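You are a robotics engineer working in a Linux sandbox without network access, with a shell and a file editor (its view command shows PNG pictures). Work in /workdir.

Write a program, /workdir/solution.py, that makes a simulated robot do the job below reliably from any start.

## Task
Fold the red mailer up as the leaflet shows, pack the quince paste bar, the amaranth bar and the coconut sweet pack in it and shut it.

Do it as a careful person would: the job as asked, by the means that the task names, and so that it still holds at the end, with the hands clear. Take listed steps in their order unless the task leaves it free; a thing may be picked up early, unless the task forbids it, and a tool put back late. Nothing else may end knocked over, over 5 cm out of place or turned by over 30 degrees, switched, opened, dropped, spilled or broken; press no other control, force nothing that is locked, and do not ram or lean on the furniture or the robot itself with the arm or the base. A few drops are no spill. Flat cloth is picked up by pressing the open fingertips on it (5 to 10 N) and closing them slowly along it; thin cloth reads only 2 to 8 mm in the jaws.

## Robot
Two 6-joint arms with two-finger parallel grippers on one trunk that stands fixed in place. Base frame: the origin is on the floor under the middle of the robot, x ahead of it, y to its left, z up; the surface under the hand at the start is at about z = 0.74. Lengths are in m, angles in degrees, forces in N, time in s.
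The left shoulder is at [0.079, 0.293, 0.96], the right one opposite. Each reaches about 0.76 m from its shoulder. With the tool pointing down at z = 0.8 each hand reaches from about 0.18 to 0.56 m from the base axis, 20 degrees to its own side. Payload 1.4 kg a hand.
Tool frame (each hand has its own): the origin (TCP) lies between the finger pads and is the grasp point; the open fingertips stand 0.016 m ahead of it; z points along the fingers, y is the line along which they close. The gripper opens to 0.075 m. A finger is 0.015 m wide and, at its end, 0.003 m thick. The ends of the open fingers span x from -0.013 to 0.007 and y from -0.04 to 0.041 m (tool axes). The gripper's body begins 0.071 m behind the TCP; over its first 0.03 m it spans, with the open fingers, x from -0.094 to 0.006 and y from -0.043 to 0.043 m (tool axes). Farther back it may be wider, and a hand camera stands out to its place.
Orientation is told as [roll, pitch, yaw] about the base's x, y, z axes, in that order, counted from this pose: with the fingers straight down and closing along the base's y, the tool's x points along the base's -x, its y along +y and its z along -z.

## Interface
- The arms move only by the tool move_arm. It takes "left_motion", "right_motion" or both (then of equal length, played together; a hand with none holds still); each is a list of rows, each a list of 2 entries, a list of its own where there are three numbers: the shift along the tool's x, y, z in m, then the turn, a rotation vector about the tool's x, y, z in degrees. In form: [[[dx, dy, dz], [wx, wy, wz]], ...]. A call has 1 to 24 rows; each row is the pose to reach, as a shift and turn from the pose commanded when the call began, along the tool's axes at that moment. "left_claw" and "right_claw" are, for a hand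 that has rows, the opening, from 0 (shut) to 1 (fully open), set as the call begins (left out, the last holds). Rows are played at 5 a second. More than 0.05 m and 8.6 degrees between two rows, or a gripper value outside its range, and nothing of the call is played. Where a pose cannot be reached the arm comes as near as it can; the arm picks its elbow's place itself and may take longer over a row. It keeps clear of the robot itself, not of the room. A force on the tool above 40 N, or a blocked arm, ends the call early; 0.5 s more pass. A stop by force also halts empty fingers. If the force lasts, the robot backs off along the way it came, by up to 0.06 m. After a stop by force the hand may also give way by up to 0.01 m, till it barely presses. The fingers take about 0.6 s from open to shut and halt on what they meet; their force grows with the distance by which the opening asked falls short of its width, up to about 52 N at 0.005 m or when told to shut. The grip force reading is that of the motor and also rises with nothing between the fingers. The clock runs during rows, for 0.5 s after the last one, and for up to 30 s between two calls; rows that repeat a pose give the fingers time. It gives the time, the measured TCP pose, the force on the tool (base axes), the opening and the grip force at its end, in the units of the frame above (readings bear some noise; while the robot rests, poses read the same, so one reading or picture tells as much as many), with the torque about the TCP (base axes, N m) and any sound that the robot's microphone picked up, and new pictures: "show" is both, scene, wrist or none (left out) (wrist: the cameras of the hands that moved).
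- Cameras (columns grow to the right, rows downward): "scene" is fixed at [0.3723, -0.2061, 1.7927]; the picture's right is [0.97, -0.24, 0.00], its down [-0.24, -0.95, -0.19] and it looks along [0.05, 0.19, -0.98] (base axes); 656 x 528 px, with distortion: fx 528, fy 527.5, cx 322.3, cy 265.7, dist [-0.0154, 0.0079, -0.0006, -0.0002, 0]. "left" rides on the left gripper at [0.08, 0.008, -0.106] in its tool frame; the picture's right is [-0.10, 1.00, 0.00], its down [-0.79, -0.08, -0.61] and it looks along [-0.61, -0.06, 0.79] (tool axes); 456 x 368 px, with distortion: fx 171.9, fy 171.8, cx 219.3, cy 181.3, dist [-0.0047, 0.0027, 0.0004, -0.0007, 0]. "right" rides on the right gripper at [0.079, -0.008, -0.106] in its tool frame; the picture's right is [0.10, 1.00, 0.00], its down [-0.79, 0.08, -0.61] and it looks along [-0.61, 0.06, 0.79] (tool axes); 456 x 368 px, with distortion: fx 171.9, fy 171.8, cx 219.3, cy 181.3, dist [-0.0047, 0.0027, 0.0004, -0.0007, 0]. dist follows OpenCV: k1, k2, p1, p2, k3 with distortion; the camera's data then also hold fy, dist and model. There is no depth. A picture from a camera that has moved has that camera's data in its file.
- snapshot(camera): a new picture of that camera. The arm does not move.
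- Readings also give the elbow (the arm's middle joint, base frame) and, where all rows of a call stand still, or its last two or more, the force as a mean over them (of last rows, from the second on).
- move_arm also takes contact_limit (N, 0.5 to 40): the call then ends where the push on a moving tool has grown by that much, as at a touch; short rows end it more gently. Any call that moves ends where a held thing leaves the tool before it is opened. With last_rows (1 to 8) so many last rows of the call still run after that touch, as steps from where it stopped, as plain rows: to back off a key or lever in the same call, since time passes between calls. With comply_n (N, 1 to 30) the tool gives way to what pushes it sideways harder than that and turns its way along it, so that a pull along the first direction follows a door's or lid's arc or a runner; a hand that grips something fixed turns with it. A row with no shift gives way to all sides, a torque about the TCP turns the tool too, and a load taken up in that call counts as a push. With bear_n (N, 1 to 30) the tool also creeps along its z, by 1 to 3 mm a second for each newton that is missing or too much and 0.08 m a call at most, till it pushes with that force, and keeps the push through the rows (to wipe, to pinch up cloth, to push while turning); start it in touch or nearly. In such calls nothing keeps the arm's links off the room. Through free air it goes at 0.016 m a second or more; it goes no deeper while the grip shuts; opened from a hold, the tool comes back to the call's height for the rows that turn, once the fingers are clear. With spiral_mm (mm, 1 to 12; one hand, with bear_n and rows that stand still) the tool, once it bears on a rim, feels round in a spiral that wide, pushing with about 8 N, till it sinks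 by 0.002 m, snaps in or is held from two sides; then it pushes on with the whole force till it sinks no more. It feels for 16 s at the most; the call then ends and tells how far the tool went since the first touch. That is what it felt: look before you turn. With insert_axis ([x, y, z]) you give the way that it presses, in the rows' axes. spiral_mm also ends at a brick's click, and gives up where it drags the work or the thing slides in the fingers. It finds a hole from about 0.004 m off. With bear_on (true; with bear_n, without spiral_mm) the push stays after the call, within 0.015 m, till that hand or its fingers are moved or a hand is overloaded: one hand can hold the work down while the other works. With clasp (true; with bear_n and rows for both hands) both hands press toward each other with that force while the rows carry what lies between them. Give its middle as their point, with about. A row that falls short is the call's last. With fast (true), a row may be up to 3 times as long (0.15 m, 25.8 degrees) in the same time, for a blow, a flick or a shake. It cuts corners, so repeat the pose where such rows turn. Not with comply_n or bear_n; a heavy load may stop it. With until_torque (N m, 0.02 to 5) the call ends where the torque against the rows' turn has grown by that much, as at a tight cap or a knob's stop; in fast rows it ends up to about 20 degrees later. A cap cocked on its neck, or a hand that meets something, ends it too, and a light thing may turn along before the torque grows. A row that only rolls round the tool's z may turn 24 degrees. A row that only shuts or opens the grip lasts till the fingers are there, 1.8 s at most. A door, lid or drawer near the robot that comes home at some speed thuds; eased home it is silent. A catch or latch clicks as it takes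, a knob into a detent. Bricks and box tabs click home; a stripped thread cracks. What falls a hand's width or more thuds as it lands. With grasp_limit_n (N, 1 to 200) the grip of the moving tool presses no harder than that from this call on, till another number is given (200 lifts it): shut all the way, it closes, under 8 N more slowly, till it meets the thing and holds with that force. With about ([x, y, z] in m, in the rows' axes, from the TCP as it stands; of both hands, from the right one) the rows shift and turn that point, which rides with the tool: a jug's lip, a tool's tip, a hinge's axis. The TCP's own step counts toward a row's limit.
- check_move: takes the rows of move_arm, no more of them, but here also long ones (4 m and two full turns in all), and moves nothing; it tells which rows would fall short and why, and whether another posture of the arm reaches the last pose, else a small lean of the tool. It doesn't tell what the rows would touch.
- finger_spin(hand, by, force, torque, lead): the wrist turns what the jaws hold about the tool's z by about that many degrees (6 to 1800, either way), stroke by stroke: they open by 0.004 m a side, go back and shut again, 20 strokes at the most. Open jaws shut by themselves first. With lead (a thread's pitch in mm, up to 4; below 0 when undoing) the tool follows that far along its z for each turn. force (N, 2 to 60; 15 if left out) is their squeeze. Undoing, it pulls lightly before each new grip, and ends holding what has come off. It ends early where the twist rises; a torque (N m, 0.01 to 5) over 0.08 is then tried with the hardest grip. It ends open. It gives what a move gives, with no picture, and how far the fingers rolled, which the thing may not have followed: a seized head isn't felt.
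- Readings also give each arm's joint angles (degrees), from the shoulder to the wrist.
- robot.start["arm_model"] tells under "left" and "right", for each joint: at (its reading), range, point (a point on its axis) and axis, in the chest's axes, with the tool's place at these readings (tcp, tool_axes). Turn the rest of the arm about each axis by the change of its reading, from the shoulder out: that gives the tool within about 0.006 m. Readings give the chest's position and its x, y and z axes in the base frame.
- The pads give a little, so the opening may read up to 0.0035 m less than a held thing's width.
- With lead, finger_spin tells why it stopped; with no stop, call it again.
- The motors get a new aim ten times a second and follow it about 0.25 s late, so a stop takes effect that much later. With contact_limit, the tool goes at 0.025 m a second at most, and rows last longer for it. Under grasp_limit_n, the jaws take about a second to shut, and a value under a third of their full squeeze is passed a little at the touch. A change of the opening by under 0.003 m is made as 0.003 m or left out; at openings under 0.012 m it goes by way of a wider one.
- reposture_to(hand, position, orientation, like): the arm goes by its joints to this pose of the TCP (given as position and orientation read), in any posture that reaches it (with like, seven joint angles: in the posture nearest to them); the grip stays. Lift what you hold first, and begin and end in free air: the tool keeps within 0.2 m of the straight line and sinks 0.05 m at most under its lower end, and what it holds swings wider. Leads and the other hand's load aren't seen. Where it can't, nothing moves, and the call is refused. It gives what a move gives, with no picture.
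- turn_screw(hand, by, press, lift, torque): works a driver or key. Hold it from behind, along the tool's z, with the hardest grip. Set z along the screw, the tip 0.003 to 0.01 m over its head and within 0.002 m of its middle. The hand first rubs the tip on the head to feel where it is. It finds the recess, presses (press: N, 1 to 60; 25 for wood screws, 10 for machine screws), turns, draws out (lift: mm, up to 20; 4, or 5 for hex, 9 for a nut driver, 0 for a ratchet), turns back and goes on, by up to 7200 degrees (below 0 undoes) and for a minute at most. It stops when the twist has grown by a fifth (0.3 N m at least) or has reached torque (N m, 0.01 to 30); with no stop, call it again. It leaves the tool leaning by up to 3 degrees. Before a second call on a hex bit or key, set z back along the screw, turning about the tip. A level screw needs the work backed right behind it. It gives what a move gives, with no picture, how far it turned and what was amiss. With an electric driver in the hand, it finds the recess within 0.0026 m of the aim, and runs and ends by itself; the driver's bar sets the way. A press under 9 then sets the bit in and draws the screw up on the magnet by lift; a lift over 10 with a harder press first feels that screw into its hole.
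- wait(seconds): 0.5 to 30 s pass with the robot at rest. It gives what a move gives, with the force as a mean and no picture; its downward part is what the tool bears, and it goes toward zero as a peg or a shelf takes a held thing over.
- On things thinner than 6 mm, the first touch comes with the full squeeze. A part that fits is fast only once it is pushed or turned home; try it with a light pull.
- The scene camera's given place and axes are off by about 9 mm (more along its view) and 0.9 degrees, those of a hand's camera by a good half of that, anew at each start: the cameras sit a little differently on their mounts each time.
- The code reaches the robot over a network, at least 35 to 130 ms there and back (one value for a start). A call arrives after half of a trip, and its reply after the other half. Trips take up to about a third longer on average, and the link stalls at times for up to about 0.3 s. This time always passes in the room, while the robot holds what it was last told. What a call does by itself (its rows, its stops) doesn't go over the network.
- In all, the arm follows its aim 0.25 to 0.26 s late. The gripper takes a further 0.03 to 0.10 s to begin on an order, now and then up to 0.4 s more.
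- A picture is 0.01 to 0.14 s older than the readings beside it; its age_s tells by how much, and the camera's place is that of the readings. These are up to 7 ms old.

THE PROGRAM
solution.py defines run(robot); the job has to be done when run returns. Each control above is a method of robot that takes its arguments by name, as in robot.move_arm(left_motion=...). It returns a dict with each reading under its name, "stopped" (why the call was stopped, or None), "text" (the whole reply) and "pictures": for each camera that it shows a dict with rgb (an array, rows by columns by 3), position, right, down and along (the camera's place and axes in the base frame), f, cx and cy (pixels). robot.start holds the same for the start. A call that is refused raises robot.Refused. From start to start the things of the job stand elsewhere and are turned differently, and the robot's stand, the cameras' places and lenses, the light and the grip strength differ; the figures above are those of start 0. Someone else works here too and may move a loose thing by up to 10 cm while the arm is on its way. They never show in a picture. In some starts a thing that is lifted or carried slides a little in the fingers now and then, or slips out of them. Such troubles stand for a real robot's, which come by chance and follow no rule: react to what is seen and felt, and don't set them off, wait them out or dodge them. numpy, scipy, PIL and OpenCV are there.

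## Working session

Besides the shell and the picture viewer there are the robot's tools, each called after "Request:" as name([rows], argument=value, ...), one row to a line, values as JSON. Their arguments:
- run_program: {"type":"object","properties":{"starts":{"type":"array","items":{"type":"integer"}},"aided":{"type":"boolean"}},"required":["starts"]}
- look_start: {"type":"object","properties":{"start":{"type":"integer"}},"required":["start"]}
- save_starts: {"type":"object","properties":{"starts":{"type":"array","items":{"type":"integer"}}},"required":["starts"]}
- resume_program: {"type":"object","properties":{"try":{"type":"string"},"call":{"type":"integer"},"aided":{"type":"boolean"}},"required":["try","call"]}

Start 0 reads:
t: 0.0
left_position: [0.3608, 0.1626, 0.9529]
left_orientation: [0.1, -0.2, -0.2]
left_ft_force: [-0.8, 1.2, -0.8]
left_wrist_torque: [-0.01, 0.04, -0.01]
left_opening: 0.0749
left_grip_force: 0.1
left_joint angles: [21.8, 21.9, 0.0, 84.6, 73.4, 90.2, 21.7]
left_elbow: [0.1701, 0.2559, 1.205]
right_position: [0.284, -0.1761, 1.0174]
right_orientation: [0.4, -0.2, 0.1]
right_ft_force: [-0.6, 0.6, 0.4]
right_wrist_torque: [-0.04, 0.01, -0.02]
right_opening: 0.0749
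right_grip_force: 0.0
right_joint angles: [24.7, 5.3, 0.0, 90.5, 83.9, 89.7, 24.6]
right_elbow: [0.1001, -0.2809, 1.2231]
chest position: [0.0, 0.0001, 0.9599]
chest axes: [[1.0, -0.0002, 0.0], [0.0002, 1.0, 0.0], [0.0, 0.0, 1.0]]
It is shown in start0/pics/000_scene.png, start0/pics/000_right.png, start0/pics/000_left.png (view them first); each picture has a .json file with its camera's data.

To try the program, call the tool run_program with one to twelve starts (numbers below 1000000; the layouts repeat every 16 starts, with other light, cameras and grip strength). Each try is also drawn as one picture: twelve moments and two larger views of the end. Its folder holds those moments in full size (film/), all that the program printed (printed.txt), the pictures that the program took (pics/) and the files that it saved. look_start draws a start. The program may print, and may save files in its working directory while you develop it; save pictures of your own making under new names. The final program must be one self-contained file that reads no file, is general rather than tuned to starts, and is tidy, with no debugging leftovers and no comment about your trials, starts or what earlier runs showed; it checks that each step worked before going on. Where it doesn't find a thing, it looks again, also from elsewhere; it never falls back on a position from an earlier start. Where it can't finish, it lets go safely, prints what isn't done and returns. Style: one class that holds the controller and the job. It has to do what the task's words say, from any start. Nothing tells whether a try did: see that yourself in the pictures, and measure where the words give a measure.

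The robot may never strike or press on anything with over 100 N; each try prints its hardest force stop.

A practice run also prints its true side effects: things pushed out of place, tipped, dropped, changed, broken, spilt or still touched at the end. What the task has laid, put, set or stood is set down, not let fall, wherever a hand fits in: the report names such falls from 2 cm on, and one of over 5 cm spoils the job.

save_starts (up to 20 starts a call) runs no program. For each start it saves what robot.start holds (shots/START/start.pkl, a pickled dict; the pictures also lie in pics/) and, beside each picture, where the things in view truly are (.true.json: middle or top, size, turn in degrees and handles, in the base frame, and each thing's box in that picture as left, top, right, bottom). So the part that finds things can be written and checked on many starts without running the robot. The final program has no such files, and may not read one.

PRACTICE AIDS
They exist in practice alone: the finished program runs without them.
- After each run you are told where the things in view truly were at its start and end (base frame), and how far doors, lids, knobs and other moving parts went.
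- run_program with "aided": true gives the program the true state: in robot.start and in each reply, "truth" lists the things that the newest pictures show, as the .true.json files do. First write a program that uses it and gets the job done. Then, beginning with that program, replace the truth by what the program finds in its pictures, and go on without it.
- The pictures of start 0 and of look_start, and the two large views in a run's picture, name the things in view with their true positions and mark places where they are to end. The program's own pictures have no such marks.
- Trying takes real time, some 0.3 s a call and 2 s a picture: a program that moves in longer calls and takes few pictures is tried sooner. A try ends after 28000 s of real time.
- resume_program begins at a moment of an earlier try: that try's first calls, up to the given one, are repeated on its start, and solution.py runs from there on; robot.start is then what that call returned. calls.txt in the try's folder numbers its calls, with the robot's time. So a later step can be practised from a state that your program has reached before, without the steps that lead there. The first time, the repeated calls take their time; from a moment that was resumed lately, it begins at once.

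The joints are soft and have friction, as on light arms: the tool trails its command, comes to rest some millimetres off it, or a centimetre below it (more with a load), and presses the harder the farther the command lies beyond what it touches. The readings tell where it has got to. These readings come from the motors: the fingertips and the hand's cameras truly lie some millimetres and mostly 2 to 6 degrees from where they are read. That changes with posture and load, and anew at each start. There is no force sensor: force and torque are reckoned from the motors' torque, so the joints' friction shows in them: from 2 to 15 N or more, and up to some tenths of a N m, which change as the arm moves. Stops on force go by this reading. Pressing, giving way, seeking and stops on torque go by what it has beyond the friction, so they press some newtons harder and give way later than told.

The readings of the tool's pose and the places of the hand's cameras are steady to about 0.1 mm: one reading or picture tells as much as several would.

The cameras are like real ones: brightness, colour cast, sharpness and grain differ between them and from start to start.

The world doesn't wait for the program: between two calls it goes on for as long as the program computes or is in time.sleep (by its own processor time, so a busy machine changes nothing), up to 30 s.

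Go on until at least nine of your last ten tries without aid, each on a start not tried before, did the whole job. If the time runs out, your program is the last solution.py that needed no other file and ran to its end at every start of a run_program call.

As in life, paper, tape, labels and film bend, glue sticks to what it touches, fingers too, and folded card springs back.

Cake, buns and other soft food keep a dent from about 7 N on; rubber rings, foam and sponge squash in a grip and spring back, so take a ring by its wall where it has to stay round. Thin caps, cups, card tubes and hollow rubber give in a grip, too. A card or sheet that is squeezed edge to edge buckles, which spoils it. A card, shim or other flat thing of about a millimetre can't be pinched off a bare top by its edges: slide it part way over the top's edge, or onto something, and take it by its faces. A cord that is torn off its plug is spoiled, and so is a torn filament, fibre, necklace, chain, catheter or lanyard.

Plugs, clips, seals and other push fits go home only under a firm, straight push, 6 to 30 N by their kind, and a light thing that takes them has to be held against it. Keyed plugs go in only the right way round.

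```bash
cd /workdir; ls -laR . | head -50; cat start0/pics/*.json; nproc; free -g; python3 -V
```

```text
.:
total 16
drwxr-xr-x  4 agent agent 4096 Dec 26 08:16 .
drwxr-xr-x 22 root  root  4096 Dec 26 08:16 ..
drwxr-xr-x  2 agent agent 4096 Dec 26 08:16 pics
drwxr-xr-x  3 agent agent 4096 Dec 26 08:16 start0

./pics:
total 8
drwxr-xr-x 2 agent agent 4096 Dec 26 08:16 .
drwxr-xr-x 4 agent agent 4096 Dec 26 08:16 ..

./start0:
total 12
drwxr-xr-x 3 agent agent 4096 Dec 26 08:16 .
drwxr-xr-x 4 agent agent 4096 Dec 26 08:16 ..
drwxr-xr-x 2 agent agent 4096 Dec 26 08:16 pics

./start0/pics:
total 1032
drwxr-xr-x 2 agent agent   4096 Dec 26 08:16 .
drwxr-xr-x 3 agent agent   4096 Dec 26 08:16 ..
-rw-r--r-- 1 agent agent    277 Jan  1  1970 000_left.json
-rw-r--r-- 1 agent agent 221405 Jan  1  1970 000_left.png
-rw-r--r-- 1 agent agent    277 Jan  1  1970 000_right.json
-rw-r--r-- 1 agent agent 267128 Jan  1  1970 000_right.png
-rw-r--r-- 1 agent agent    278 Jan  1  1970 000_scene.json
-rw-r--r-- 1 agent agent 537910 Jan  1  1970 000_scene.png
{"position": [0.2809, 0.1701, 1.0589], "right": [0.1007, 0.9949, 0.0022], "down": [0.7848, -0.0808, 0.6145], "along": [0.6115, -0.0601, -0.789], "f": 171.9, "cx": 219.3, "cy": 181.3, "fy": 171.8, "dist": [-0.0047, 0.0027, 0.0004, -0.0007, 0], "model": "radial", "age_s": 0.044}{"position": [0.2045, -0.1836, 1.1238], "right": [-0.0984, 0.9951, 0.0062], "down": [0.7858, 0.0738, 0.614], "along": [0.6106, 0.0652, -0.7892], "f": 171.9, "cx": 219.3, "cy": 181.3, "fy": 171.8, "dist": [-0.0047, 0.0027, 0.0004, -0.0007, 0], "model": "radial", "age_s": 0.042}{"position": [0.3723, -0.2061, 1.7927], "right": [0.9698, -0.2439, 0.0], "down": [-0.2392, -0.9513, -0.1943], "along": [0.0474, 0.1884, -0.9809], "f": 528.0, "cx": 322.3, "cy": 265.7, "fy": 527.5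, "dist": [-0.0154, 0.0079, -0.0006, -0.0002, 0], "model": "radial", "age_s": 0.08}2
               total        used        free      shared  buff/cache   available
Mem:               3           0           3           0           0           3
Swap:              0           0           0
Python 3.13.15
```

View /workdir/start0/pics/000_scene.png

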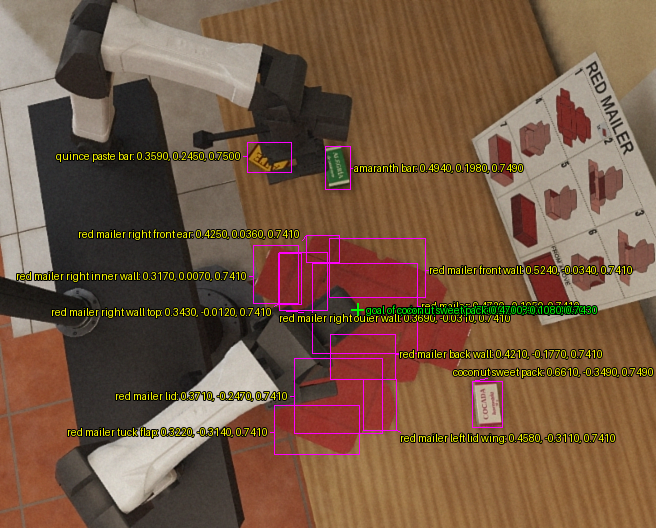

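View /workdir/start0/pics/000_left.png

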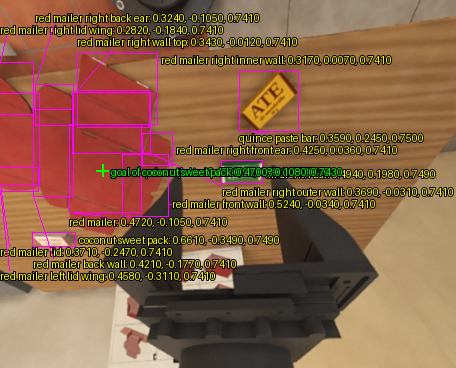

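View /workdir/start0/pics/000_right.png

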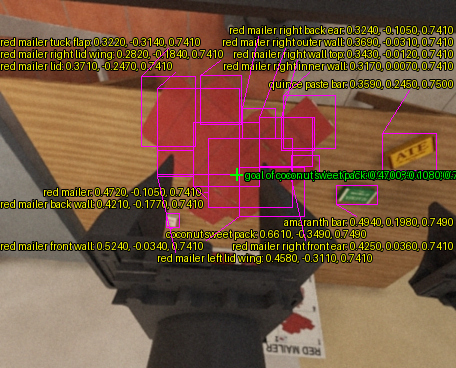

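Request:
save_starts(starts=[0,1,2,3,4,5,6,7,8,9,10,11,12,13,14,15])

```text
shots/0: start.pkl, pics/000_scene.true.json, pics/000_right.true.json, pics/000_left.true.json
shots/1: start.pkl, pics/000_scene.true.json, pics/000_right.true.json, pics/000_left.true.json
shots/2: start.pkl, pics/000_scene.true.json, pics/000_right.true.json, pics/000_left.true.json
shots/3: start.pkl, pics/000_scene.true.json, pics/000_right.true.json, pics/000_left.true.json
shots/4: start.pkl, pics/000_scene.true.json, pics/000_right.true.json, pics/000_left.true.json
shots/5: start.pkl, pics/000_scene.true.json, pics/000_right.true.json, pics/000_left.true.json
shots/6: start.pkl, pics/000_scene.true.json, pics/000_right.true.json, pics/000_left.true.json
shots/7: start.pkl, pics/000_scene.true.json, pics/000_right.true.json, pics/000_left.true.json
shots/8: start.pkl, pics/000_scene.true.json, pics/000_right.true.json, pics/000_left.true.json
shots/9: start.pkl, pics/000_scene.true.json, pics/000_right.true.json, pics/000_left.true.json
shots/10: start.pkl, pics/000_scene.true.json, pics/000_right.true.json, pics/000_left.true.json
shots/11: start.pkl, pics/000_scene.true.json, pics/000_right.true.json, pics/000_left.true.json
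shots/12: start.pkl, pics/000_scene.true.json, pics/000_right.true.json, pics/000_left.true.json
shots/13: start.pkl, pics/000_scene.true.json, pics/000_right.true.json, pics/000_left.true.json
shots/14: start.pkl, pics/000_scene.true.json, pics/000_right.true.json, pics/000_left.true.json
shots/15: start.pkl, pics/000_scene.true.json, pics/000_right.true.json, pics/000_left.true.json
```

```bash
cd /workdir; ls shots/0 shots/0/pics; cat shots/0/pics/000_scene.true.json; echo; python3 -c "
import pickle,pprint
d=pickle.load(open('shots/0/start.pkl','rb'))
for k,v in d.items():
    if k=='pictures':
        for c,p in v.items(): print(c,{a:(b.shape if a=='rgb' else b) for a,b in p.items()})
    else: print(k,':',pprint.pformat(v,width=200))
"; pip list 2>/dev/null
```

```text
shots/0:
pics
start.pkl

shots/0/pics:
000_left.json
000_left.png
000_left.true.json
000_right.json
000_right.png
000_right.true.json
000_scene.json
000_scene.png
000_scene.true.json
{"time_s": 0.0, "things": [{"name": "red mailer", "centre": [0.472, -0.105, 0.741], "size": [0.196, 0.118, 0.003], "yaw": 144.0, "tilt": 0, "foot_top_z": [0.74, 0.743], "box": [312, 263, 417, 353]}, {"name": "quince paste bar", "centre": [0.359, 0.245, 0.75], "size": [0.044, 0.085, 0.02], "yaw": 42.0, "tilt": 0, "foot_top_z": [0.74, 0.76], "box": [247, 142, 291, 172]}, {"name": "red mailer inside", "top": [0.47, -0.108, 0.743], "size": [0.152, 0.091], "yaw": 144.0}, {"name": "amaranth bar", "centre": [0.494, 0.198, 0.749], "size": [0.044, 0.085, 0.018], "yaw": 178.0, "tilt": 0, "foot_top_z": [0.74, 0.758], "box": [325, 146, 350, 189]}, {"name": "coconut sweet pack", "centre": [0.661, -0.349, 0.749], "size": [0.044, 0.085, 0.018], "yaw": -10.0, "tilt": 0, "foot_top_z": [0.74, 0.758], "box": [472, 381, 502, 427]}, {"name":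 "red mailer right front ear", "centre": [0.425, 0.036, 0.741], "handles": [[0.406, 0.045, 0.741]], "moves": "turns", "axis": [0.58, 0.81, 0.0], "pivot": [0.447, 0.022, 0.741], "now": -0.0, "shut_open": [90.0, 0.0], "box": [306, 235, 339, 262]}, {"name": "red mailer right inner wall", "centre": [0.317, 0.007, 0.741], "handles": [[0.3, 0.019, 0.741]], "moves": "turns", "axis": [0.58, 0.81, 0.0], "pivot": [0.34, -0.01, 0.741], "now": 0.0, "shut_open": [90.0, 0.0], "box": [253, 245, 298, 303]}, {"name": "red mailer right wall top", "centre": [0.343, -0.012, 0.741], "moves": "turns", "axis": [0.58, 0.81, 0.0], "pivot": [0.346, -0.014, 0.741], "now": 0.0, "shut_open": [90.0, 0.0], "box": [278, 253, 301, 304]}, {"name": "red mailer right lid wing", "centre": [0.282, -0.184, 0.741], "handles": [[0.259, -0.183, 0.741]], "moves": "turns", "axis": [0.58, 0.81, 0.0], "pivot": [0.301, -0.195, 0.741], "now": 0.0, "shut_open": [90.0, 0.0]}, {"name": "red mailer right outer wall", "centre": [0.369, -0.031, 0.741], "moves": "turns", "axis": [0.58, 0.81, 0.0], "pivot": [0.393, -0.048, 0.741], "now": -0.0, "shut_open": [90.0, 0.0], "box": [279, 252, 327, 310]}, {"name": "red mailer right back ear", "centre": [0.324, -0.105, 0.741], "handles": [[0.309, -0.089, 0.741]], "moves": "turns", "axis": [0.58, 0.81, 0.0], "pivot": [0.344, -0.122, 0.741], "now": 0.0, "shut_open": [90.0, 0.0]}, {"name": "red mailer lid", "centre": [0.371, -0.247, 0.741], "moves": "turns", "axis": [-0.81, 0.58, 0.0], "pivot": [0.404, -0.2, 0.741], "now": -0.0, "shut_open": [90.0, 0.0], "box": [294, 358, 382, 433]}, {"name": "red mailer back wall", "centre": [0.421, -0.177, 0.741], "moves": "turns", "axis": [-0.81, 0.58, 0.0], "pivot": [0.438, -0.153, 0.741], "now": -0.0, "shut_open": [90.0, 0.0], "box": [330, 334, 395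, 379]}, {"name": "red mailer tuck flap", "centre": [0.322, -0.314, 0.741], "handles": [[0.312, -0.328, 0.741]], "moves": "turns", "axis": [-0.81, 0.58, 0.0], "pivot": [0.337, -0.293, 0.741], "now": -0.0, "shut_open": [90.0, 0.0], "box": [274, 405, 359, 454]}, {"name": "red mailer front wall", "centre": [0.524, -0.034, 0.741], "moves": "turns", "axis": [0.81, -0.58, 0.0], "pivot": [0.507, -0.057, 0.741], "now": 0.0, "shut_open": [90.0, 0.0], "box": [329, 238, 425, 297]}, {"name": "red mailer left lid wing", "centre": [0.458, -0.311, 0.741], "handles": [[0.467, -0.332, 0.741]], "moves": "turns", "axis": [-0.58, -0.81, 0.0], "pivot": [0.442, -0.296, 0.741], "now": 0.0, "shut_open": [90.0, 0.0], "box": [363, 379, 396, 430]}]}
stopped : None
text : ('t: 0.0\n'
 'left_position: [0.3608, 0.1626, 0.9529]\n'
 'left_orientation: [0.1, -0.2, -0.2]\n'
 'left_ft_force: [-0.8, 1.2, -0.8]\n'
 'left_wrist_torque: [-0.01, 0.04, -0.01]\n'
 'left_opening: 0.0749\n'
 'left_grip_force: 0.1\n'
 'left_joint angles: [21.8, 21.9, 0.0, 84.6, 73.4, 90.2, 21.7]\n'
 'left_elbow: [0.1701, 0.2559, 1.205]\n'
 'right_position: [0.284, -0.1761, 1.0174]\n'
 'right_orientation: [0.4, -0.2, 0.1]\n'
 'right_ft_force: [-0.6, 0.6, 0.4]\n'
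 'right_wrist_torque: [-0.04, 0.01, -0.02]\n'
 'right_opening: 0.0749\n'
 'right_grip_force: 0.0\n'
 'right_joint angles: [24.7, 5.3, 0.0, 90.5, 83.9, 89.7, 24.6]\n'
 'right_elbow: [0.1001, -0.2809, 1.2231]\n'
 'chest position: [0.0, 0.0001, 0.9599]\n'
 'chest axes: [[1.0, -0.0002, 0.0], [0.0002, 1.0, 0.0], [0.0, 0.0, 1.0]]')
t : 0.0
left_position : [0.3608, 0.1626, 0.9529]
left_orientation : [0.1, -0.2, -0.2]
left_ft_force : [-0.8, 1.2, -0.8]
left_wrist_torque : [-0.01, 0.04, -0.01]
left_opening : 0.0749
left_grip_force : 0.1
left_joint angles : [21.8, 21.9, 0.0, 84.6, 73.4, 90.2, 21.7]
left_elbow : [0.1701, 0.2559, 1.205]
right_position : [0.284, -0.1761, 1.0174]
right_orientation : [0.4, -0.2, 0.1]
right_ft_force : [-0.6, 0.6, 0.4]
right_wrist_torque : [-0.04, 0.01, -0.02]
right_opening : 0.0749
right_grip_force : 0.0
right_joint angles : [24.7, 5.3, 0.0, 90.5, 83.9, 89.7, 24.6]
right_elbow : [0.1001, -0.2809, 1.2231]
chest position : [0.0, 0.0001, 0.9599]
chest axes : [[1.0, -0.0002, 0.0], [0.0002, 1.0, 0.0], [0.0, 0.0, 1.0]]
scene {'position': array([ 0.3723, -0.2061,  1.7927]), 'right': array([ 0.9698, -0.2439,  0.    ]), 'down': array([-0.2392, -0.9513, -0.1943]), 'along': array([ 0.0474,  0.1884, -0.9809]), 'f': 528.0, 'cx': 322.3, 'cy': 265.7, 'fy': 527.5, 'dist': array([-0.0154,  0.0079, -0.0006, -0.0002,  0.    ]), 'model': 'radial', 'age_s': 0.08, 'rgb': (528, 656, 3)}
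right {'position': array([ 0.2045, -0.1836,  1.1238]), 'right': array([-0.0984,  0.9951,  0.0062]), 'down': array([0.7858, 0.0738, 0.614 ]), 'along': array([ 0.6106,  0.0652, -0.7892]), 'f': 171.9, 'cx': 219.3, 'cy': 181.3, 'fy': 171.8, 'dist': array([-0.0047,  0.0027,  0.0004, -0.0007,  0.    ]), 'model': 'radial', 'age_s': 0.042, 'rgb': (368, 456, 3)}
left {'position': array([0.2809, 0.1701, 1.0589]), 'right': array([0.1007, 0.9949, 0.0022]), 'down': array([ 0.7848, -0.0808,  0.6145]), 'along': array([ 0.6115, -0.0601, -0.789 ]), 'f': 171.9, 'cx': 219.3, 'cy': 181.3, 'fy': 171.8, 'dist': array([-0.0047,  0.0027,  0.0004, -0.0007,  0.    ]), 'model': 'radial', 'age_s': 0.044, 'rgb': (368, 456, 3)}
arm_model : {'left': {'at': [21.8, 21.87, 0.0, 84.56, 73.39, 90.17, 21.66],
          'axis': [[0.0, 0.0, -1.0], [0.3714, 0.9285, 0.0], [0.0, 0.0, 0.0], [0.3714, 0.9285, 0.0], [0.3714, 0.9285, 0.0], [0.9285, -0.3714, 0.003], [-0.0039, -0.0017, 1.0]],
          'point': [[0.06, 0.3, -0.0409], [0.0786, 0.2925, 0.0], [0.0786, 0.2925, 0.0], [0.1699, 0.256, 0.245], [0.4038, 0.1624, 0.2332], [0.4407, 0.1477, 0.1594], [0.4042, 0.1624, 0.1239]],
          'range': [[-148.0, 173.0], [-88.0, 118.0], [0.0, 0.0], [2.0, 175.0], [-88.0, 88.0], [2.0, 178.0], [-118.0, 118.0]],
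          'slides': [False, False, False, False, False, False, False],
          'tcp': [0.3607, 0.1628, -0.0072],
          'tool_axes': [[-1.0, 0.0025, -0.0039], [0.0024, 1.0, 0.0017], [0.0039, 0.0017, -1.0]]},
 'right': {'at': [24.68, 5.29, 0.0, 90.53, 83.89, 89.74, 24.6],
           'axis': [[0.0, 0.0, 1.0], [-0.4176, 0.9086, 0.0], [0.0, 0.0, 0.0], [-0.4176, 0.9086, 0.0], [-0.4176, 0.9086, 0.0], [-0.9086, -0.4176, -0.0052], [0.0028, 0.0063, -1.0]],
           'point': [[0.06, -0.3, -0.0409], [0.0782, -0.2916, 0.0], [0.0782, -0.2916, 0.0], [0.1003, -0.2815, 0.2629], [0.3273, -0.1771, 0.2978], [0.3635, -0.1605, 0.224], [0.3277, -0.1768, 0.1885]],
           'range': [[-148.0, 173.0], [-88.0, 118.0], [0.0, 0.0], [2.0, 175.0], [-88.0, 88.0], [2.0, 178.0], [-118.0, 118.0]],
           'slides': [False, False, False, False, False, False, False],
           'tcp': [0.2841, -0.176, 0.0573],
           'tool_axes': [[-1.0, -0.0015, -0.0028], [-0.0015, 1.0, 0.0063], [0.0028, 0.0063, -1.0]]}}
```

```bash
cd /workdir; python3 -c "
import numpy, scipy, cv2, PIL; print(numpy.__version__, scipy.__version__, cv2.__version__, PIL.__version__)
from PIL import Image
for g in range(4):
    im=Image.new('RGB',(1312,1056))
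    for i in range(4):
        im.paste(Image.open(f'shots/{g*4+i}/pics/000_scene.png'),((i%2)*656,(i//2)*528))
    im.save(f'/tmp/m{g}.png')
"; python3 -c "import mujoco" ; python3 -c "import matplotlib"; which gcc g++ cc
```

```text
2.3.5 1.16.1 4.12.0 12.3.0Traceback (most recent call last):
  File "<string>", line 1, in <module>
    import matplotlib
ModuleNotFoundError: No module named 'matplotlib'
which: no gcc in (/usr/local/sbin:/usr/local/bin:/usr/sbin:/usr/bin:/sbin:/bin)
which: no g++ in (/usr/local/sbin:/usr/local/bin:/usr/sbin:/usr/bin:/sbin:/bin)
which: no cc in (/usr/local/sbin:/usr/local/bin:/usr/sbin:/usr/bin:/sbin:/bin)
```

View /tmp/m0.png

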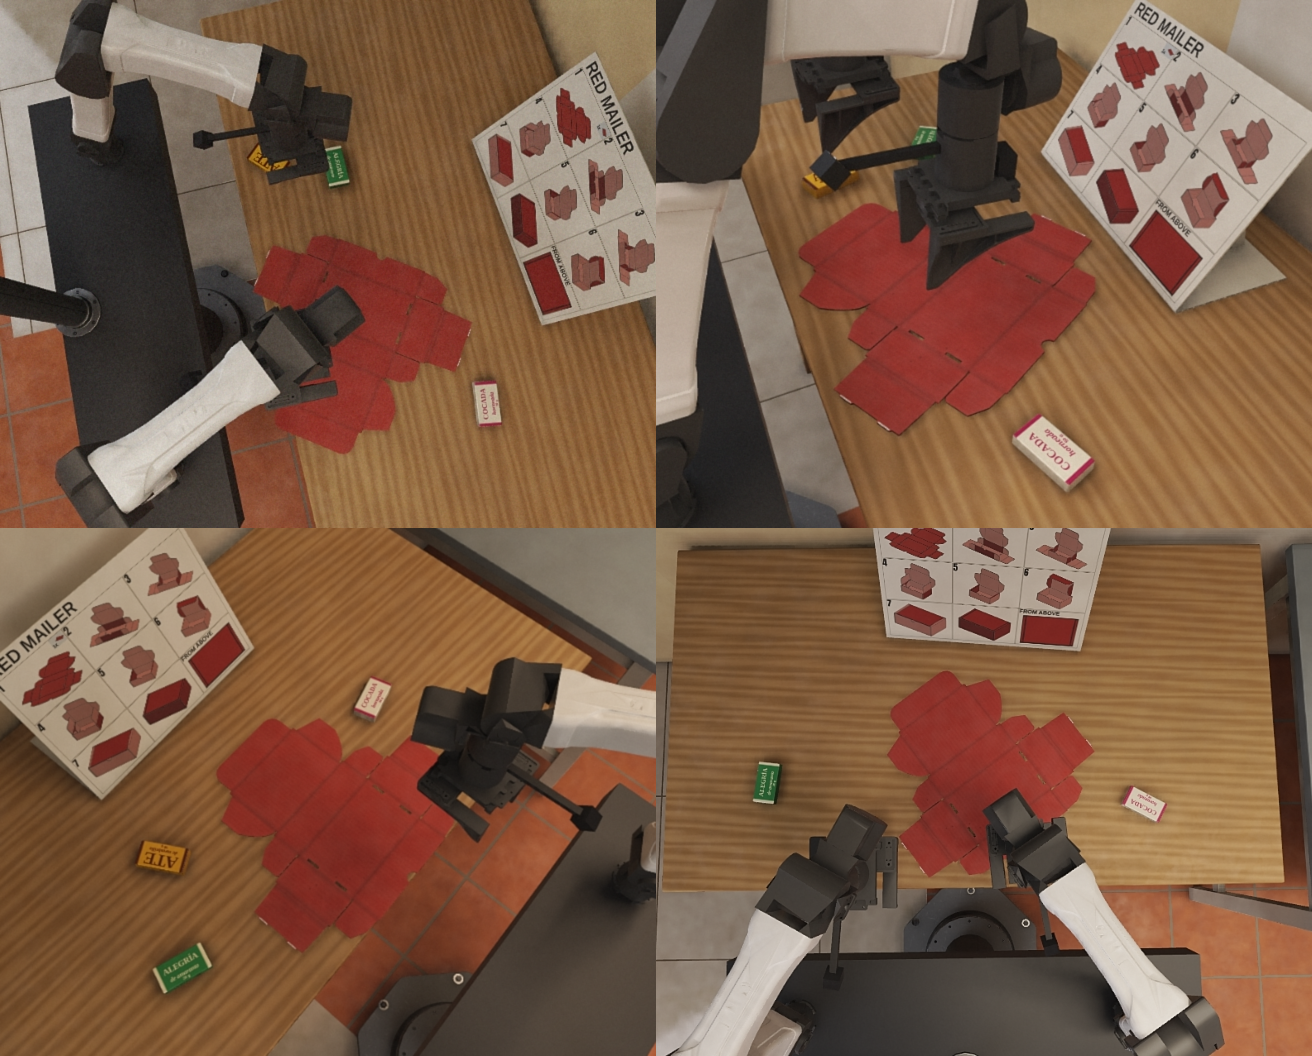

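View /tmp/m1.png

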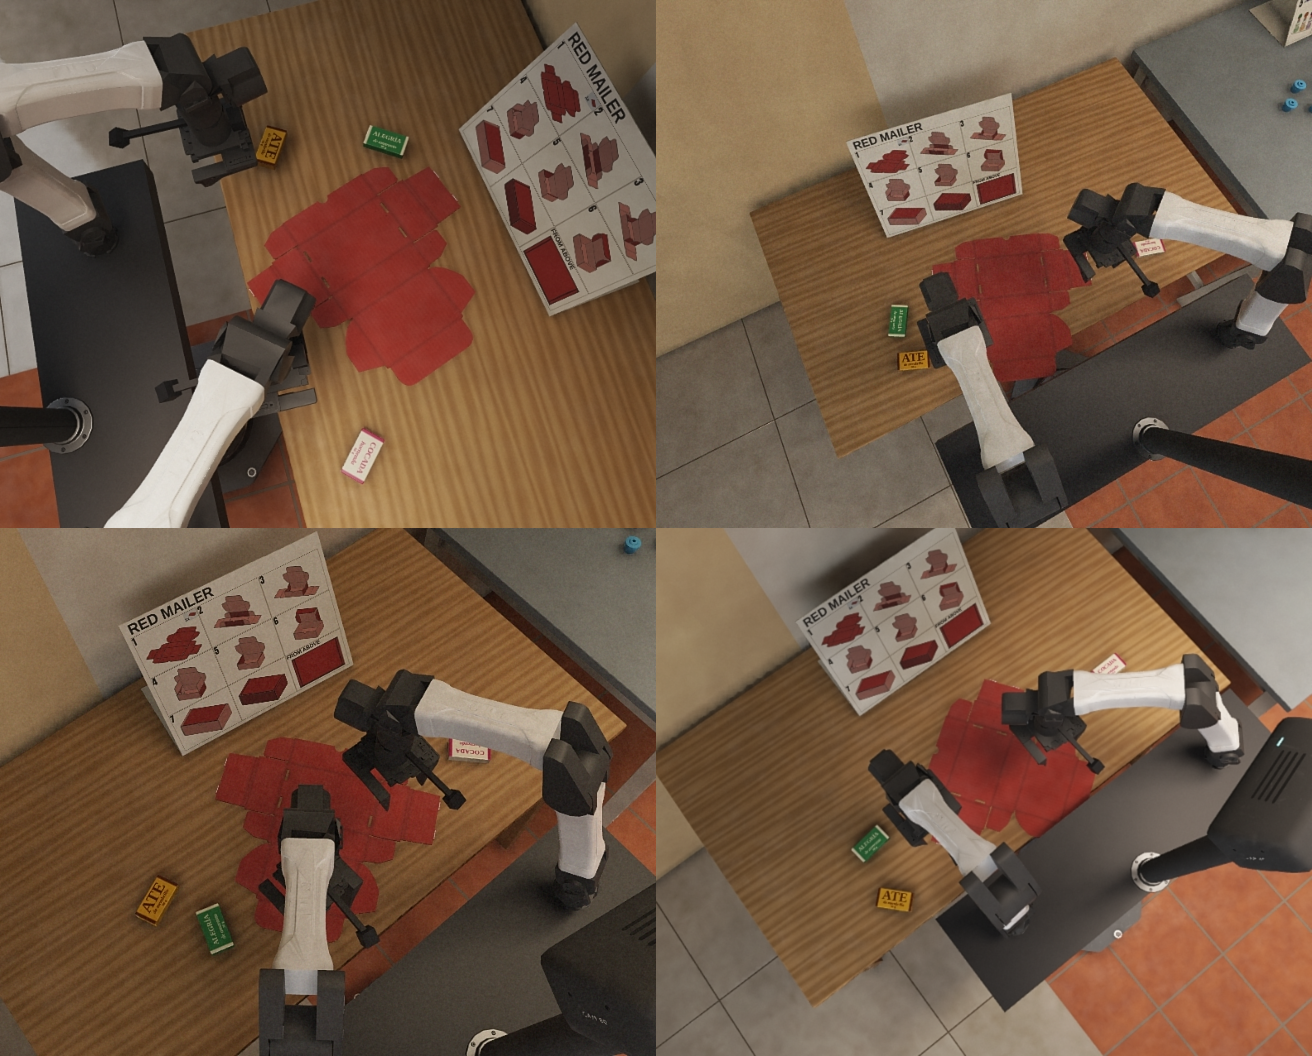

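View /tmp/m2.png

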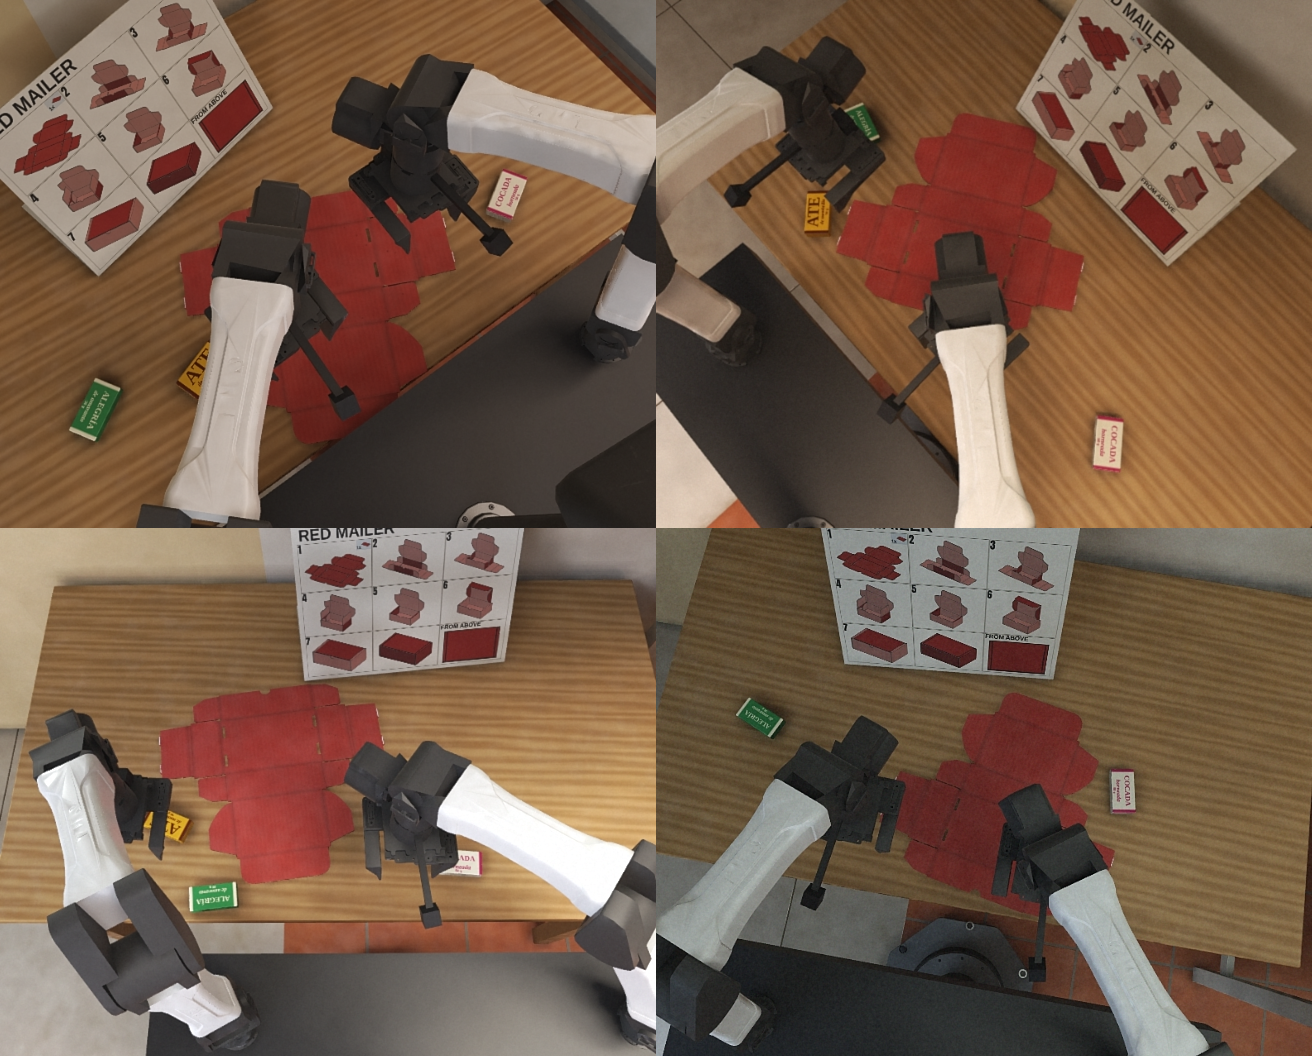

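View /tmp/m3.png

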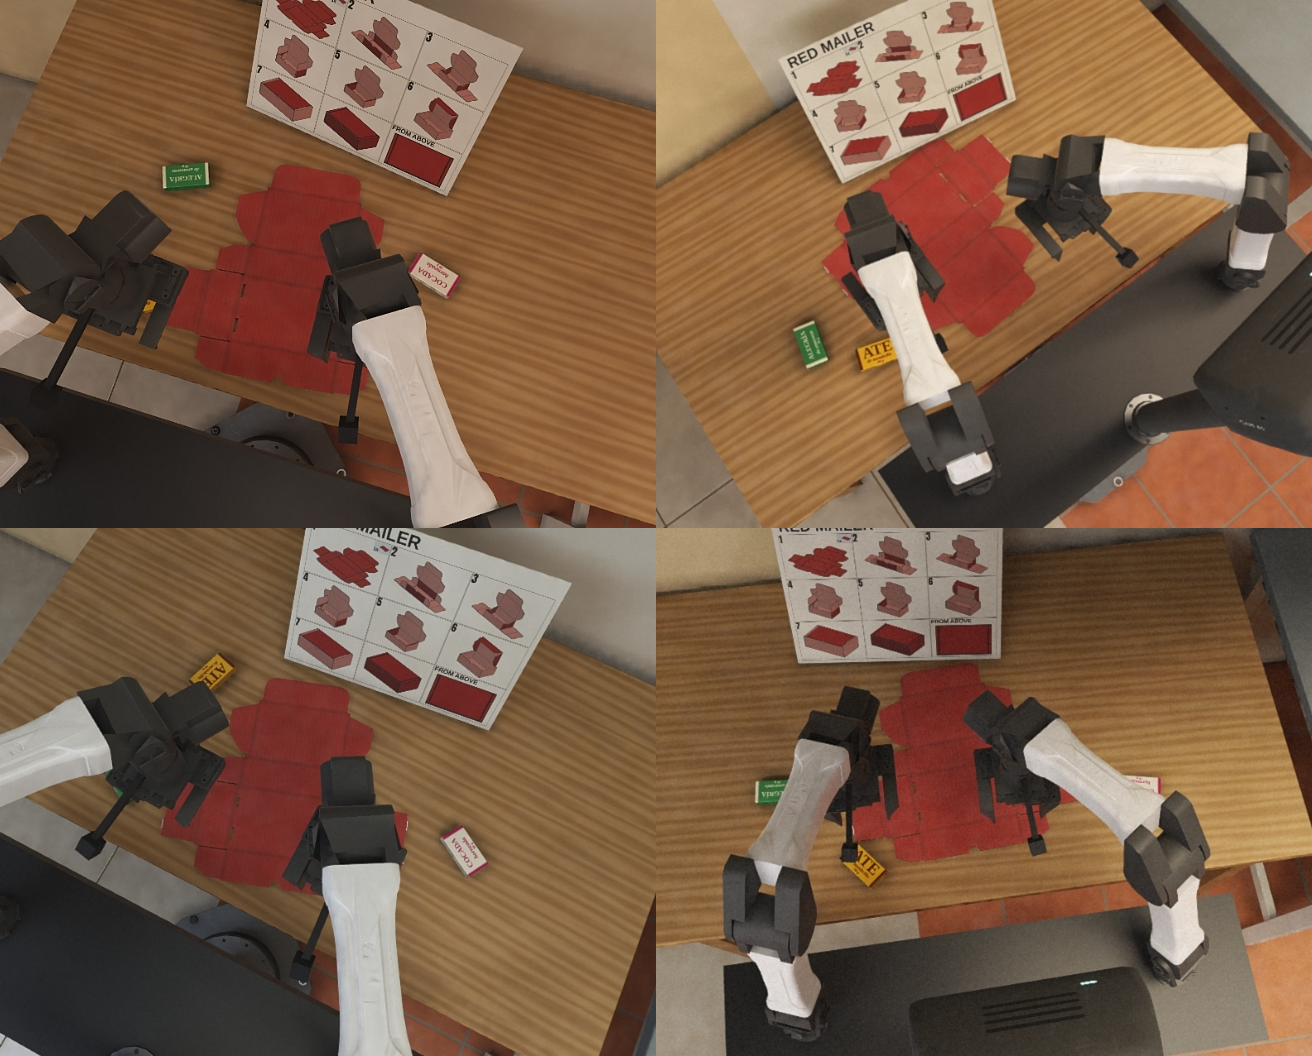

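```bash
cd /workdir; python3 -c "
import json,glob,pickle
for s in range(16):
    T={}
    for c in ['scene','left','right']:
        for t in json.load(open(f'shots/{s}/pics/000_{c}.true.json'))['things']: T[t['name']]=t
    d=pickle.load(open(f'shots/{s}/start.pkl','rb'))
    print(s,[ (n[:6],T[n].get('centre'),T[n].get('yaw')) for n in ['red mailer','quince paste bar','amaranth bar','coconut sweet pack'] if n in T], T.get('red mailer',{}).get('size'), T.get('red mailer inside',{}).get('size'))
    p=d['pictures']['scene']; print('     cam',p['position'],p['along'],p['f'],d['left_position'],d['right_position'],d['chest position'], [n for n in T if not n.startswith('red mailer') and n not in ['quince paste bar','amaranth bar','coconut sweet pack']])
"; python3 -c "import mujoco; print(mujoco.__version__)"
```

```text
0 [('red ma', [0.472, -0.105, 0.741], 144.0), ('quince', [0.359, 0.245, 0.75], 42.0), ('amaran', [0.494, 0.198, 0.749], 178.0), ('coconu', [0.661, -0.349, 0.749], -10.0)] [0.196, 0.118, 0.003] [0.152, 0.091]
     cam [ 0.3723 -0.2061  1.7927] [ 0.0474  0.1884 -0.9809] 528.0 [0.3608, 0.1626, 0.9529] [0.284, -0.1761, 1.0174] [0.0, 0.0001, 0.9599] []
1 [('red ma', [0.465, -0.091, 0.741], 28.0), ('quince', [0.363, 0.269, 0.75], -73.0), ('amaran', [0.551, 0.308, 0.749], 145.0), ('coconu', [0.444, -0.336, 0.749], 18.0)] [0.196, 0.118, 0.003] [0.152, 0.091]
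     cam [ 0.1832 -0.6785  1.4294] [ 0.3044  0.6691 -0.678 ] 674.4 [0.3206, 0.0975, 0.9527] [0.3549, -0.1736, 0.9528] [0.0002, 0.0002, 0.96] []
2 [('red ma', [0.446, -0.118, 0.741], -89.0), ('quince', [0.678, 0.136, 0.75], -60.0), ('amaran', [0.52, 0.244, 0.749], 161.0), ('coconu', [0.603, -0.348, 0.749], -165.0)] [0.196, 0.118, 0.003] [0.152, 0.091]
     cam [0.2765 0.2063 1.7895] [ 0.2471 -0.2887 -0.925 ] 625.8 [0.2767, 0.4421, 0.9516] [0.2844, -0.175, 1.0091] [0.0001, 0.0, 0.9601] []
3 [('red ma', [0.475, -0.072, 0.741], -54.0), ('quince', [0.386, 0.192, 0.75], -78.0), ('amaran', [0.504, 0.41, 0.749], -97.0), ('coconu', [0.448, -0.377, 0.749], -29.0)] [0.196, 0.118, 0.003] [0.152, 0.091]
     cam [ 0.3671 -0.0342  1.8087] [ 0.1014 -0.0013 -0.9948] 515.8 [0.2953, 0.1556, 1.0215] [0.3146, -0.1129, 0.9529] [0.0, 0.0, 0.96] []
4 [('red ma', [0.508, 0.201, 0.741], -162.0), ('quince', [0.399, 0.447, 0.75], 147.0), ('amaran', [0.631, 0.394, 0.749], -125.0), ('coconu', [0.408, -0.181, 0.749], 136.0)] [0.196, 0.118, 0.003] [0.152, 0.091]
     cam [ 0.3694 -0.0967  1.7901] [ 0.0672  0.2448 -0.9672] 558.5 [0.2772, 0.3455, 0.9528] [0.2733, -0.016, 0.9526] [0.0001, 0.0001, 0.96] []
5 [('red ma', [0.453, 0.074, 0.741], 69.0), ('quince', [0.362, 0.413, 0.75], 158.0), ('amaran', [0.476, 0.407, 0.749], 61.0), ('coconu', [0.346, -0.312, 0.749], -16.0)] [0.196, 0.118, 0.003] [0.152, 0.091]
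     cam [0.2151 0.2898 1.7987] [ 0.2571 -0.1317 -0.9574] 389.2 [0.2991, 0.2914, 0.953] [0.3261, -0.0714, 0.9529] [-0.0, 0.0, 0.96] []
6 [('red ma', [0.502, -0.119, 0.741], 38.0), ('quince', [0.54, 0.263, 0.75], -155.0), ('amaran', [0.428, 0.212, 0.749], -106.0), ('coconu', [0.398, -0.41, 0.749], -45.0)] [0.196, 0.118, 0.003] [0.152, 0.091]
     cam [0.0807 0.258  2.0381] [ 0.306  -0.2438 -0.9203] 705.3 [0.2685, 0.0563, 0.9507] [0.3596, -0.1624, 0.9529] [0.0002, -0.0, 0.96] []
7 [('red ma', [0.407, 0.125, 0.741], 125.0), ('quince', [0.263, 0.486, 0.75], 134.0), ('amaran', [0.407, 0.454, 0.749], -173.0), ('coconu', [0.4, -0.289, 0.749], -179.0)] [0.196, 0.118, 0.003] [0.152, 0.091]
     cam [0.0692 0.3616 2.1676] [ 0.178  -0.132  -0.9751] 595.0 [0.2974, 0.3149, 0.9524] [0.272, 0.0183, 0.9529] [-0.0002, -0.0002, 0.9601] []
8 [('red ma', [0.425, -0.064, 0.741], 65.0), ('quince', [0.378, 0.181, 0.75], -160.0), ('amaran', [0.422, 0.346, 0.749], 33.0), ('coconu', [0.334, -0.391, 0.749], -149.0)] [0.196, 0.118, 0.003] [0.152, 0.091]
     cam [0.0909 0.1615 1.8108] [ 0.2904 -0.2043 -0.9349] 699.3 [0.2609, 0.079, 1.0124] [0.298, -0.1507, 0.9879] [0.0001, 0.0, 0.96] []
9 [('red ma', [0.428, 0.205, 0.741], -58.0), ('quince', [0.291, 0.439, 0.75], -42.0), ('amaran', [0.466, 0.524, 0.749], 162.0), ('coconu', [0.379, -0.205, 0.749], 129.0)] [0.196, 0.118, 0.003] [0.152, 0.091]
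     cam [ 0.2355 -0.0605  1.769 ] [ 0.1926  0.2002 -0.9606] 592.3 [0.3071, 0.3654, 0.9518] [0.2692, 0.0442, 0.9521] [-0.0, 0.0, 0.9601] []
10 [('red ma', [0.586, 0.276, 0.741], 98.0), ('quince', [0.411, 0.464, 0.75], -23.0), ('amaran', [0.271, 0.369, 0.749], 6.0), ('coconu', [0.332, -0.074, 0.749], 175.0)] [0.196, 0.118, 0.003] [0.152, 0.091]
     cam [0.0751 0.1515 1.7767] [ 0.344   0.0012 -0.939 ] 580.3 [0.3005, 0.4542, 0.9527] [0.269, 0.0538, 0.953] [0.0002, -0.0002, 0.9599] []
11 [('red ma', [0.424, -0.03, 0.741], -101.0), ('quince', [0.432, 0.287, 0.75], 87.0), ('amaran', [0.572, 0.465, 0.749], -23.0), ('coconu', [0.549, -0.253, 0.749], 99.0)] [0.196, 0.118, 0.003] [0.152, 0.091]
     cam [ 0.3074 -0.0036  1.7818] [ 0.1758  0.0299 -0.984 ] 546.9 [0.3525, 0.1794, 0.9529] [0.3206, -0.0957, 0.9529] [0.0, 0.0, 0.96] []
12 [('red ma', [0.386, 0.015, 0.741], -84.0), ('quince', [0.333, 0.281, 0.75], -149.0), ('amaran', [0.581, 0.278, 0.749], 22.0), ('coconu', [0.531, -0.208, 0.749], -17.0)] [0.196, 0.118, 0.003] [0.152, 0.091]
     cam [ 0.2473 -0.081   1.7719] [ 0.2365  0.0769 -0.9686] 587.9 [0.2749, 0.191, 1.0267] [0.318, -0.103, 0.9748] [-0.0, -0.0001, 0.96] []
13 [('red ma', [0.547, 0.09, 0.741], 95.0), ('quince', [0.352, 0.322, 0.75], 163.0), ('amaran', [0.446, 0.421, 0.749], -103.0), ('coconu', [0.452, -0.249, 0.749], -139.0)] [0.196, 0.118, 0.003] [0.152, 0.091]
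     cam [0.0656 0.2691 2.0607] [ 0.2266 -0.1636 -0.9602] 666.0 [0.3221, 0.2283, 1.0111] [0.266, -0.0623, 0.9738] [-0.0, 0.0002, 0.96] []
14 [('red ma', [0.401, -0.012, 0.741], -72.0), ('quince', [0.595, 0.246, 0.75], 73.0), ('amaran', [0.341, 0.29, 0.749], -31.0), ('coconu', [0.502, -0.324, 0.749], -31.0)] [0.196, 0.118, 0.003] [0.152, 0.091]
     cam [ 0.2566 -0.135   1.7378] [ 0.2091  0.1047 -0.9723] 536.9 [0.3097, 0.1244, 0.9518] [0.3054, -0.1351, 0.9841] [0.0, -0.0, 0.96] []
15 [('red ma', [0.441, -0.004, 0.741], -87.0), ('quince', [0.324, 0.201, 0.75], 129.0), ('amaran', [0.493, 0.351, 0.749], -5.0), ('coconu', [0.405, -0.345, 0.749], -13.0)] [0.196, 0.118, 0.003] [0.152, 0.091]
     cam [0.008  0.0447 2.0684] [ 0.3039 -0.0428 -0.9518] 705.3 [0.3561, 0.1698, 0.9528] [0.3253, -0.0759, 0.9529] [0.0001, -0.0001, 0.9601] []
3.10.0
```

```bash
cd /workdir; python3 -c "
import cv2,numpy as np
im=cv2.imread('shots/1/pics/000_scene.png')
src=np.float32([[494,-12],[668,113],[520,311],[386,150]])
src=np.float32([[480,-5],[668,113],[520,311],[386,150]])
W,H=1500,1200
M=cv2.getPerspectiveTransform(src,np.float32([[0,0],[W,0],[W,H],[0,H]]))
cv2.imwrite('/tmp/leaf.png',cv2.warpPerspective(im,M,(W,H),flags=cv2.INTER_CUBIC))
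"
python3 - <<'E'
import json
T={}
for c in ['scene','left','right']:
    for t in json.load(open(f'/workdir/shots/2/pics/000_{c}.true.json'))['things']: T[t['name']]=t
for t in T.values(): print(t)
E
```

```text
{'name': 'red mailer', 'centre': [0.446, -0.118, 0.741], 'size': [0.196, 0.118, 0.003], 'yaw': -89.0, 'tilt': 0, 'foot_top_z': [0.74, 0.743], 'box': [202, 152, 283, 194]}
{'name': 'quince paste bar', 'centre': [0.678, 0.136, 0.75], 'size': [0.044, 0.085, 0.02], 'yaw': -60.0, 'tilt': 0, 'foot_top_z': [0.74, 0.76]}
{'name': 'red mailer inside', 'top': [0.45, -0.118, 0.743], 'size': [0.152, 0.091], 'yaw': -89.0}
{'name': 'amaranth bar', 'centre': [0.52, 0.244, 0.749], 'size': [0.044, 0.085, 0.018], 'yaw': 161.0, 'tilt': 0, 'foot_top_z': [0.74, 0.758], 'box': [343, 193, 379, 216]}
{'name': 'coconut sweet pack', 'centre': [0.603, -0.348, 0.749], 'size': [0.044, 0.085, 0.018], 'yaw': -165.0, 'tilt': 0, 'foot_top_z': [0.74, 0.758]}
{'name': 'red mailer front wall', 'centre': [0.358, -0.119, 0.741], 'moves': 'turns', 'axis': [-0.01, 1.0, 0.0], 'pivot': [0.387, -0.119, 0.741], 'now': 0.0, 'shut_open': [90.0, 0.0], 'box': [203, 128, 289, 156]}
{'name': 'red mailer right front ear', 'centre': [0.361, -0.24, 0.741], 'handles': [[0.365, -0.261, 0.741]], 'moves': 'turns', 'axis': [-1.0, -0.01, 0.0], 'pivot': [0.358, -0.214, 0.741], 'now': -0.0, 'shut_open': [90.0, 0.0], 'box': [178, 129, 203, 151]}
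{'name': 'red mailer right outer wall', 'centre': [0.447, -0.246, 0.741], 'moves': 'turns', 'axis': [-1.0, -0.01, 0.0], 'pivot': [0.447, -0.217, 0.741], 'now': -0.0, 'shut_open': [90.0, 0.0], 'box': [177, 150, 202, 191]}
{'name': 'red mailer right wall top', 'centre': [0.448, -0.278, 0.741], 'moves': 'turns', 'axis': [-1.0, -0.01, 0.0], 'pivot': [0.448, -0.275, 0.741], 'now': 0.0, 'shut_open': [90.0, 0.0], 'box': [174, 151, 181, 189]}
{'name': 'red mailer left front ear', 'centre': [0.358, 0.002, 0.741], 'handles': [[0.362, 0.023, 0.741]], 'moves': 'turns', 'axis': [1.0, 0.01, 0.0], 'pivot': [0.356, -0.024, 0.741], 'now': -0.0, 'shut_open': [90.0, 0.0], 'box': [282, 134, 310, 156]}
{'name': 'red mailer right inner wall', 'centre': [0.448, -0.31, 0.741], 'handles': [[0.448, -0.331, 0.741]], 'moves': 'turns', 'axis': [-1.0, -0.01, 0.0], 'pivot': [0.448, -0.281, 0.741], 'now': 0.0, 'shut_open': [90.0, 0.0], 'box': [150, 151, 178, 189]}
{'name': 'red mailer left outer wall', 'centre': [0.445, 0.009, 0.741], 'moves': 'turns', 'axis': [1.0, 0.01, 0.0], 'pivot': [0.445, -0.02, 0.741], 'now': -0.0, 'shut_open': [90.0, 0.0], 'box': [276, 155, 307, 196]}
{'name': 'red mailer back wall', 'centre': [0.534, -0.117, 0.741], 'moves': 'turns', 'axis': [0.01, -1.0, 0.0], 'pivot': [0.505, -0.118, 0.741], 'now': -0.0, 'shut_open': [90.0, 0.0], 'box': [203, 191, 264, 209]}
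{'name': 'red mailer right back ear', 'centre': [0.534, -0.238, 0.741], 'handles': [[0.53, -0.259, 0.741]], 'moves': 'turns', 'axis': [-1.0, -0.01, 0.0], 'pivot': [0.536, -0.212, 0.741], 'now': 0.0, 'shut_open': [90.0, 0.0], 'box': [183, 191, 203, 206]}
{'name': 'red mailer left wall top', 'centre': [0.444, 0.041, 0.741], 'moves': 'turns', 'axis': [1.0, 0.01, 0.0], 'pivot': [0.444, 0.038, 0.741], 'now': 0.0, 'shut_open': [90.0, 0.0], 'box': [293, 158, 309, 194]}
{'name': 'red mailer left inner wall', 'centre': [0.444, 0.073, 0.741], 'handles': [[0.444, 0.094, 0.741]], 'moves': 'turns', 'axis': [1.0, 0.01, 0.0], 'pivot': [0.444, 0.045, 0.741], 'now': 0.0, 'shut_open': [90.0, 0.0], 'box': [294, 158, 331, 195]}
```

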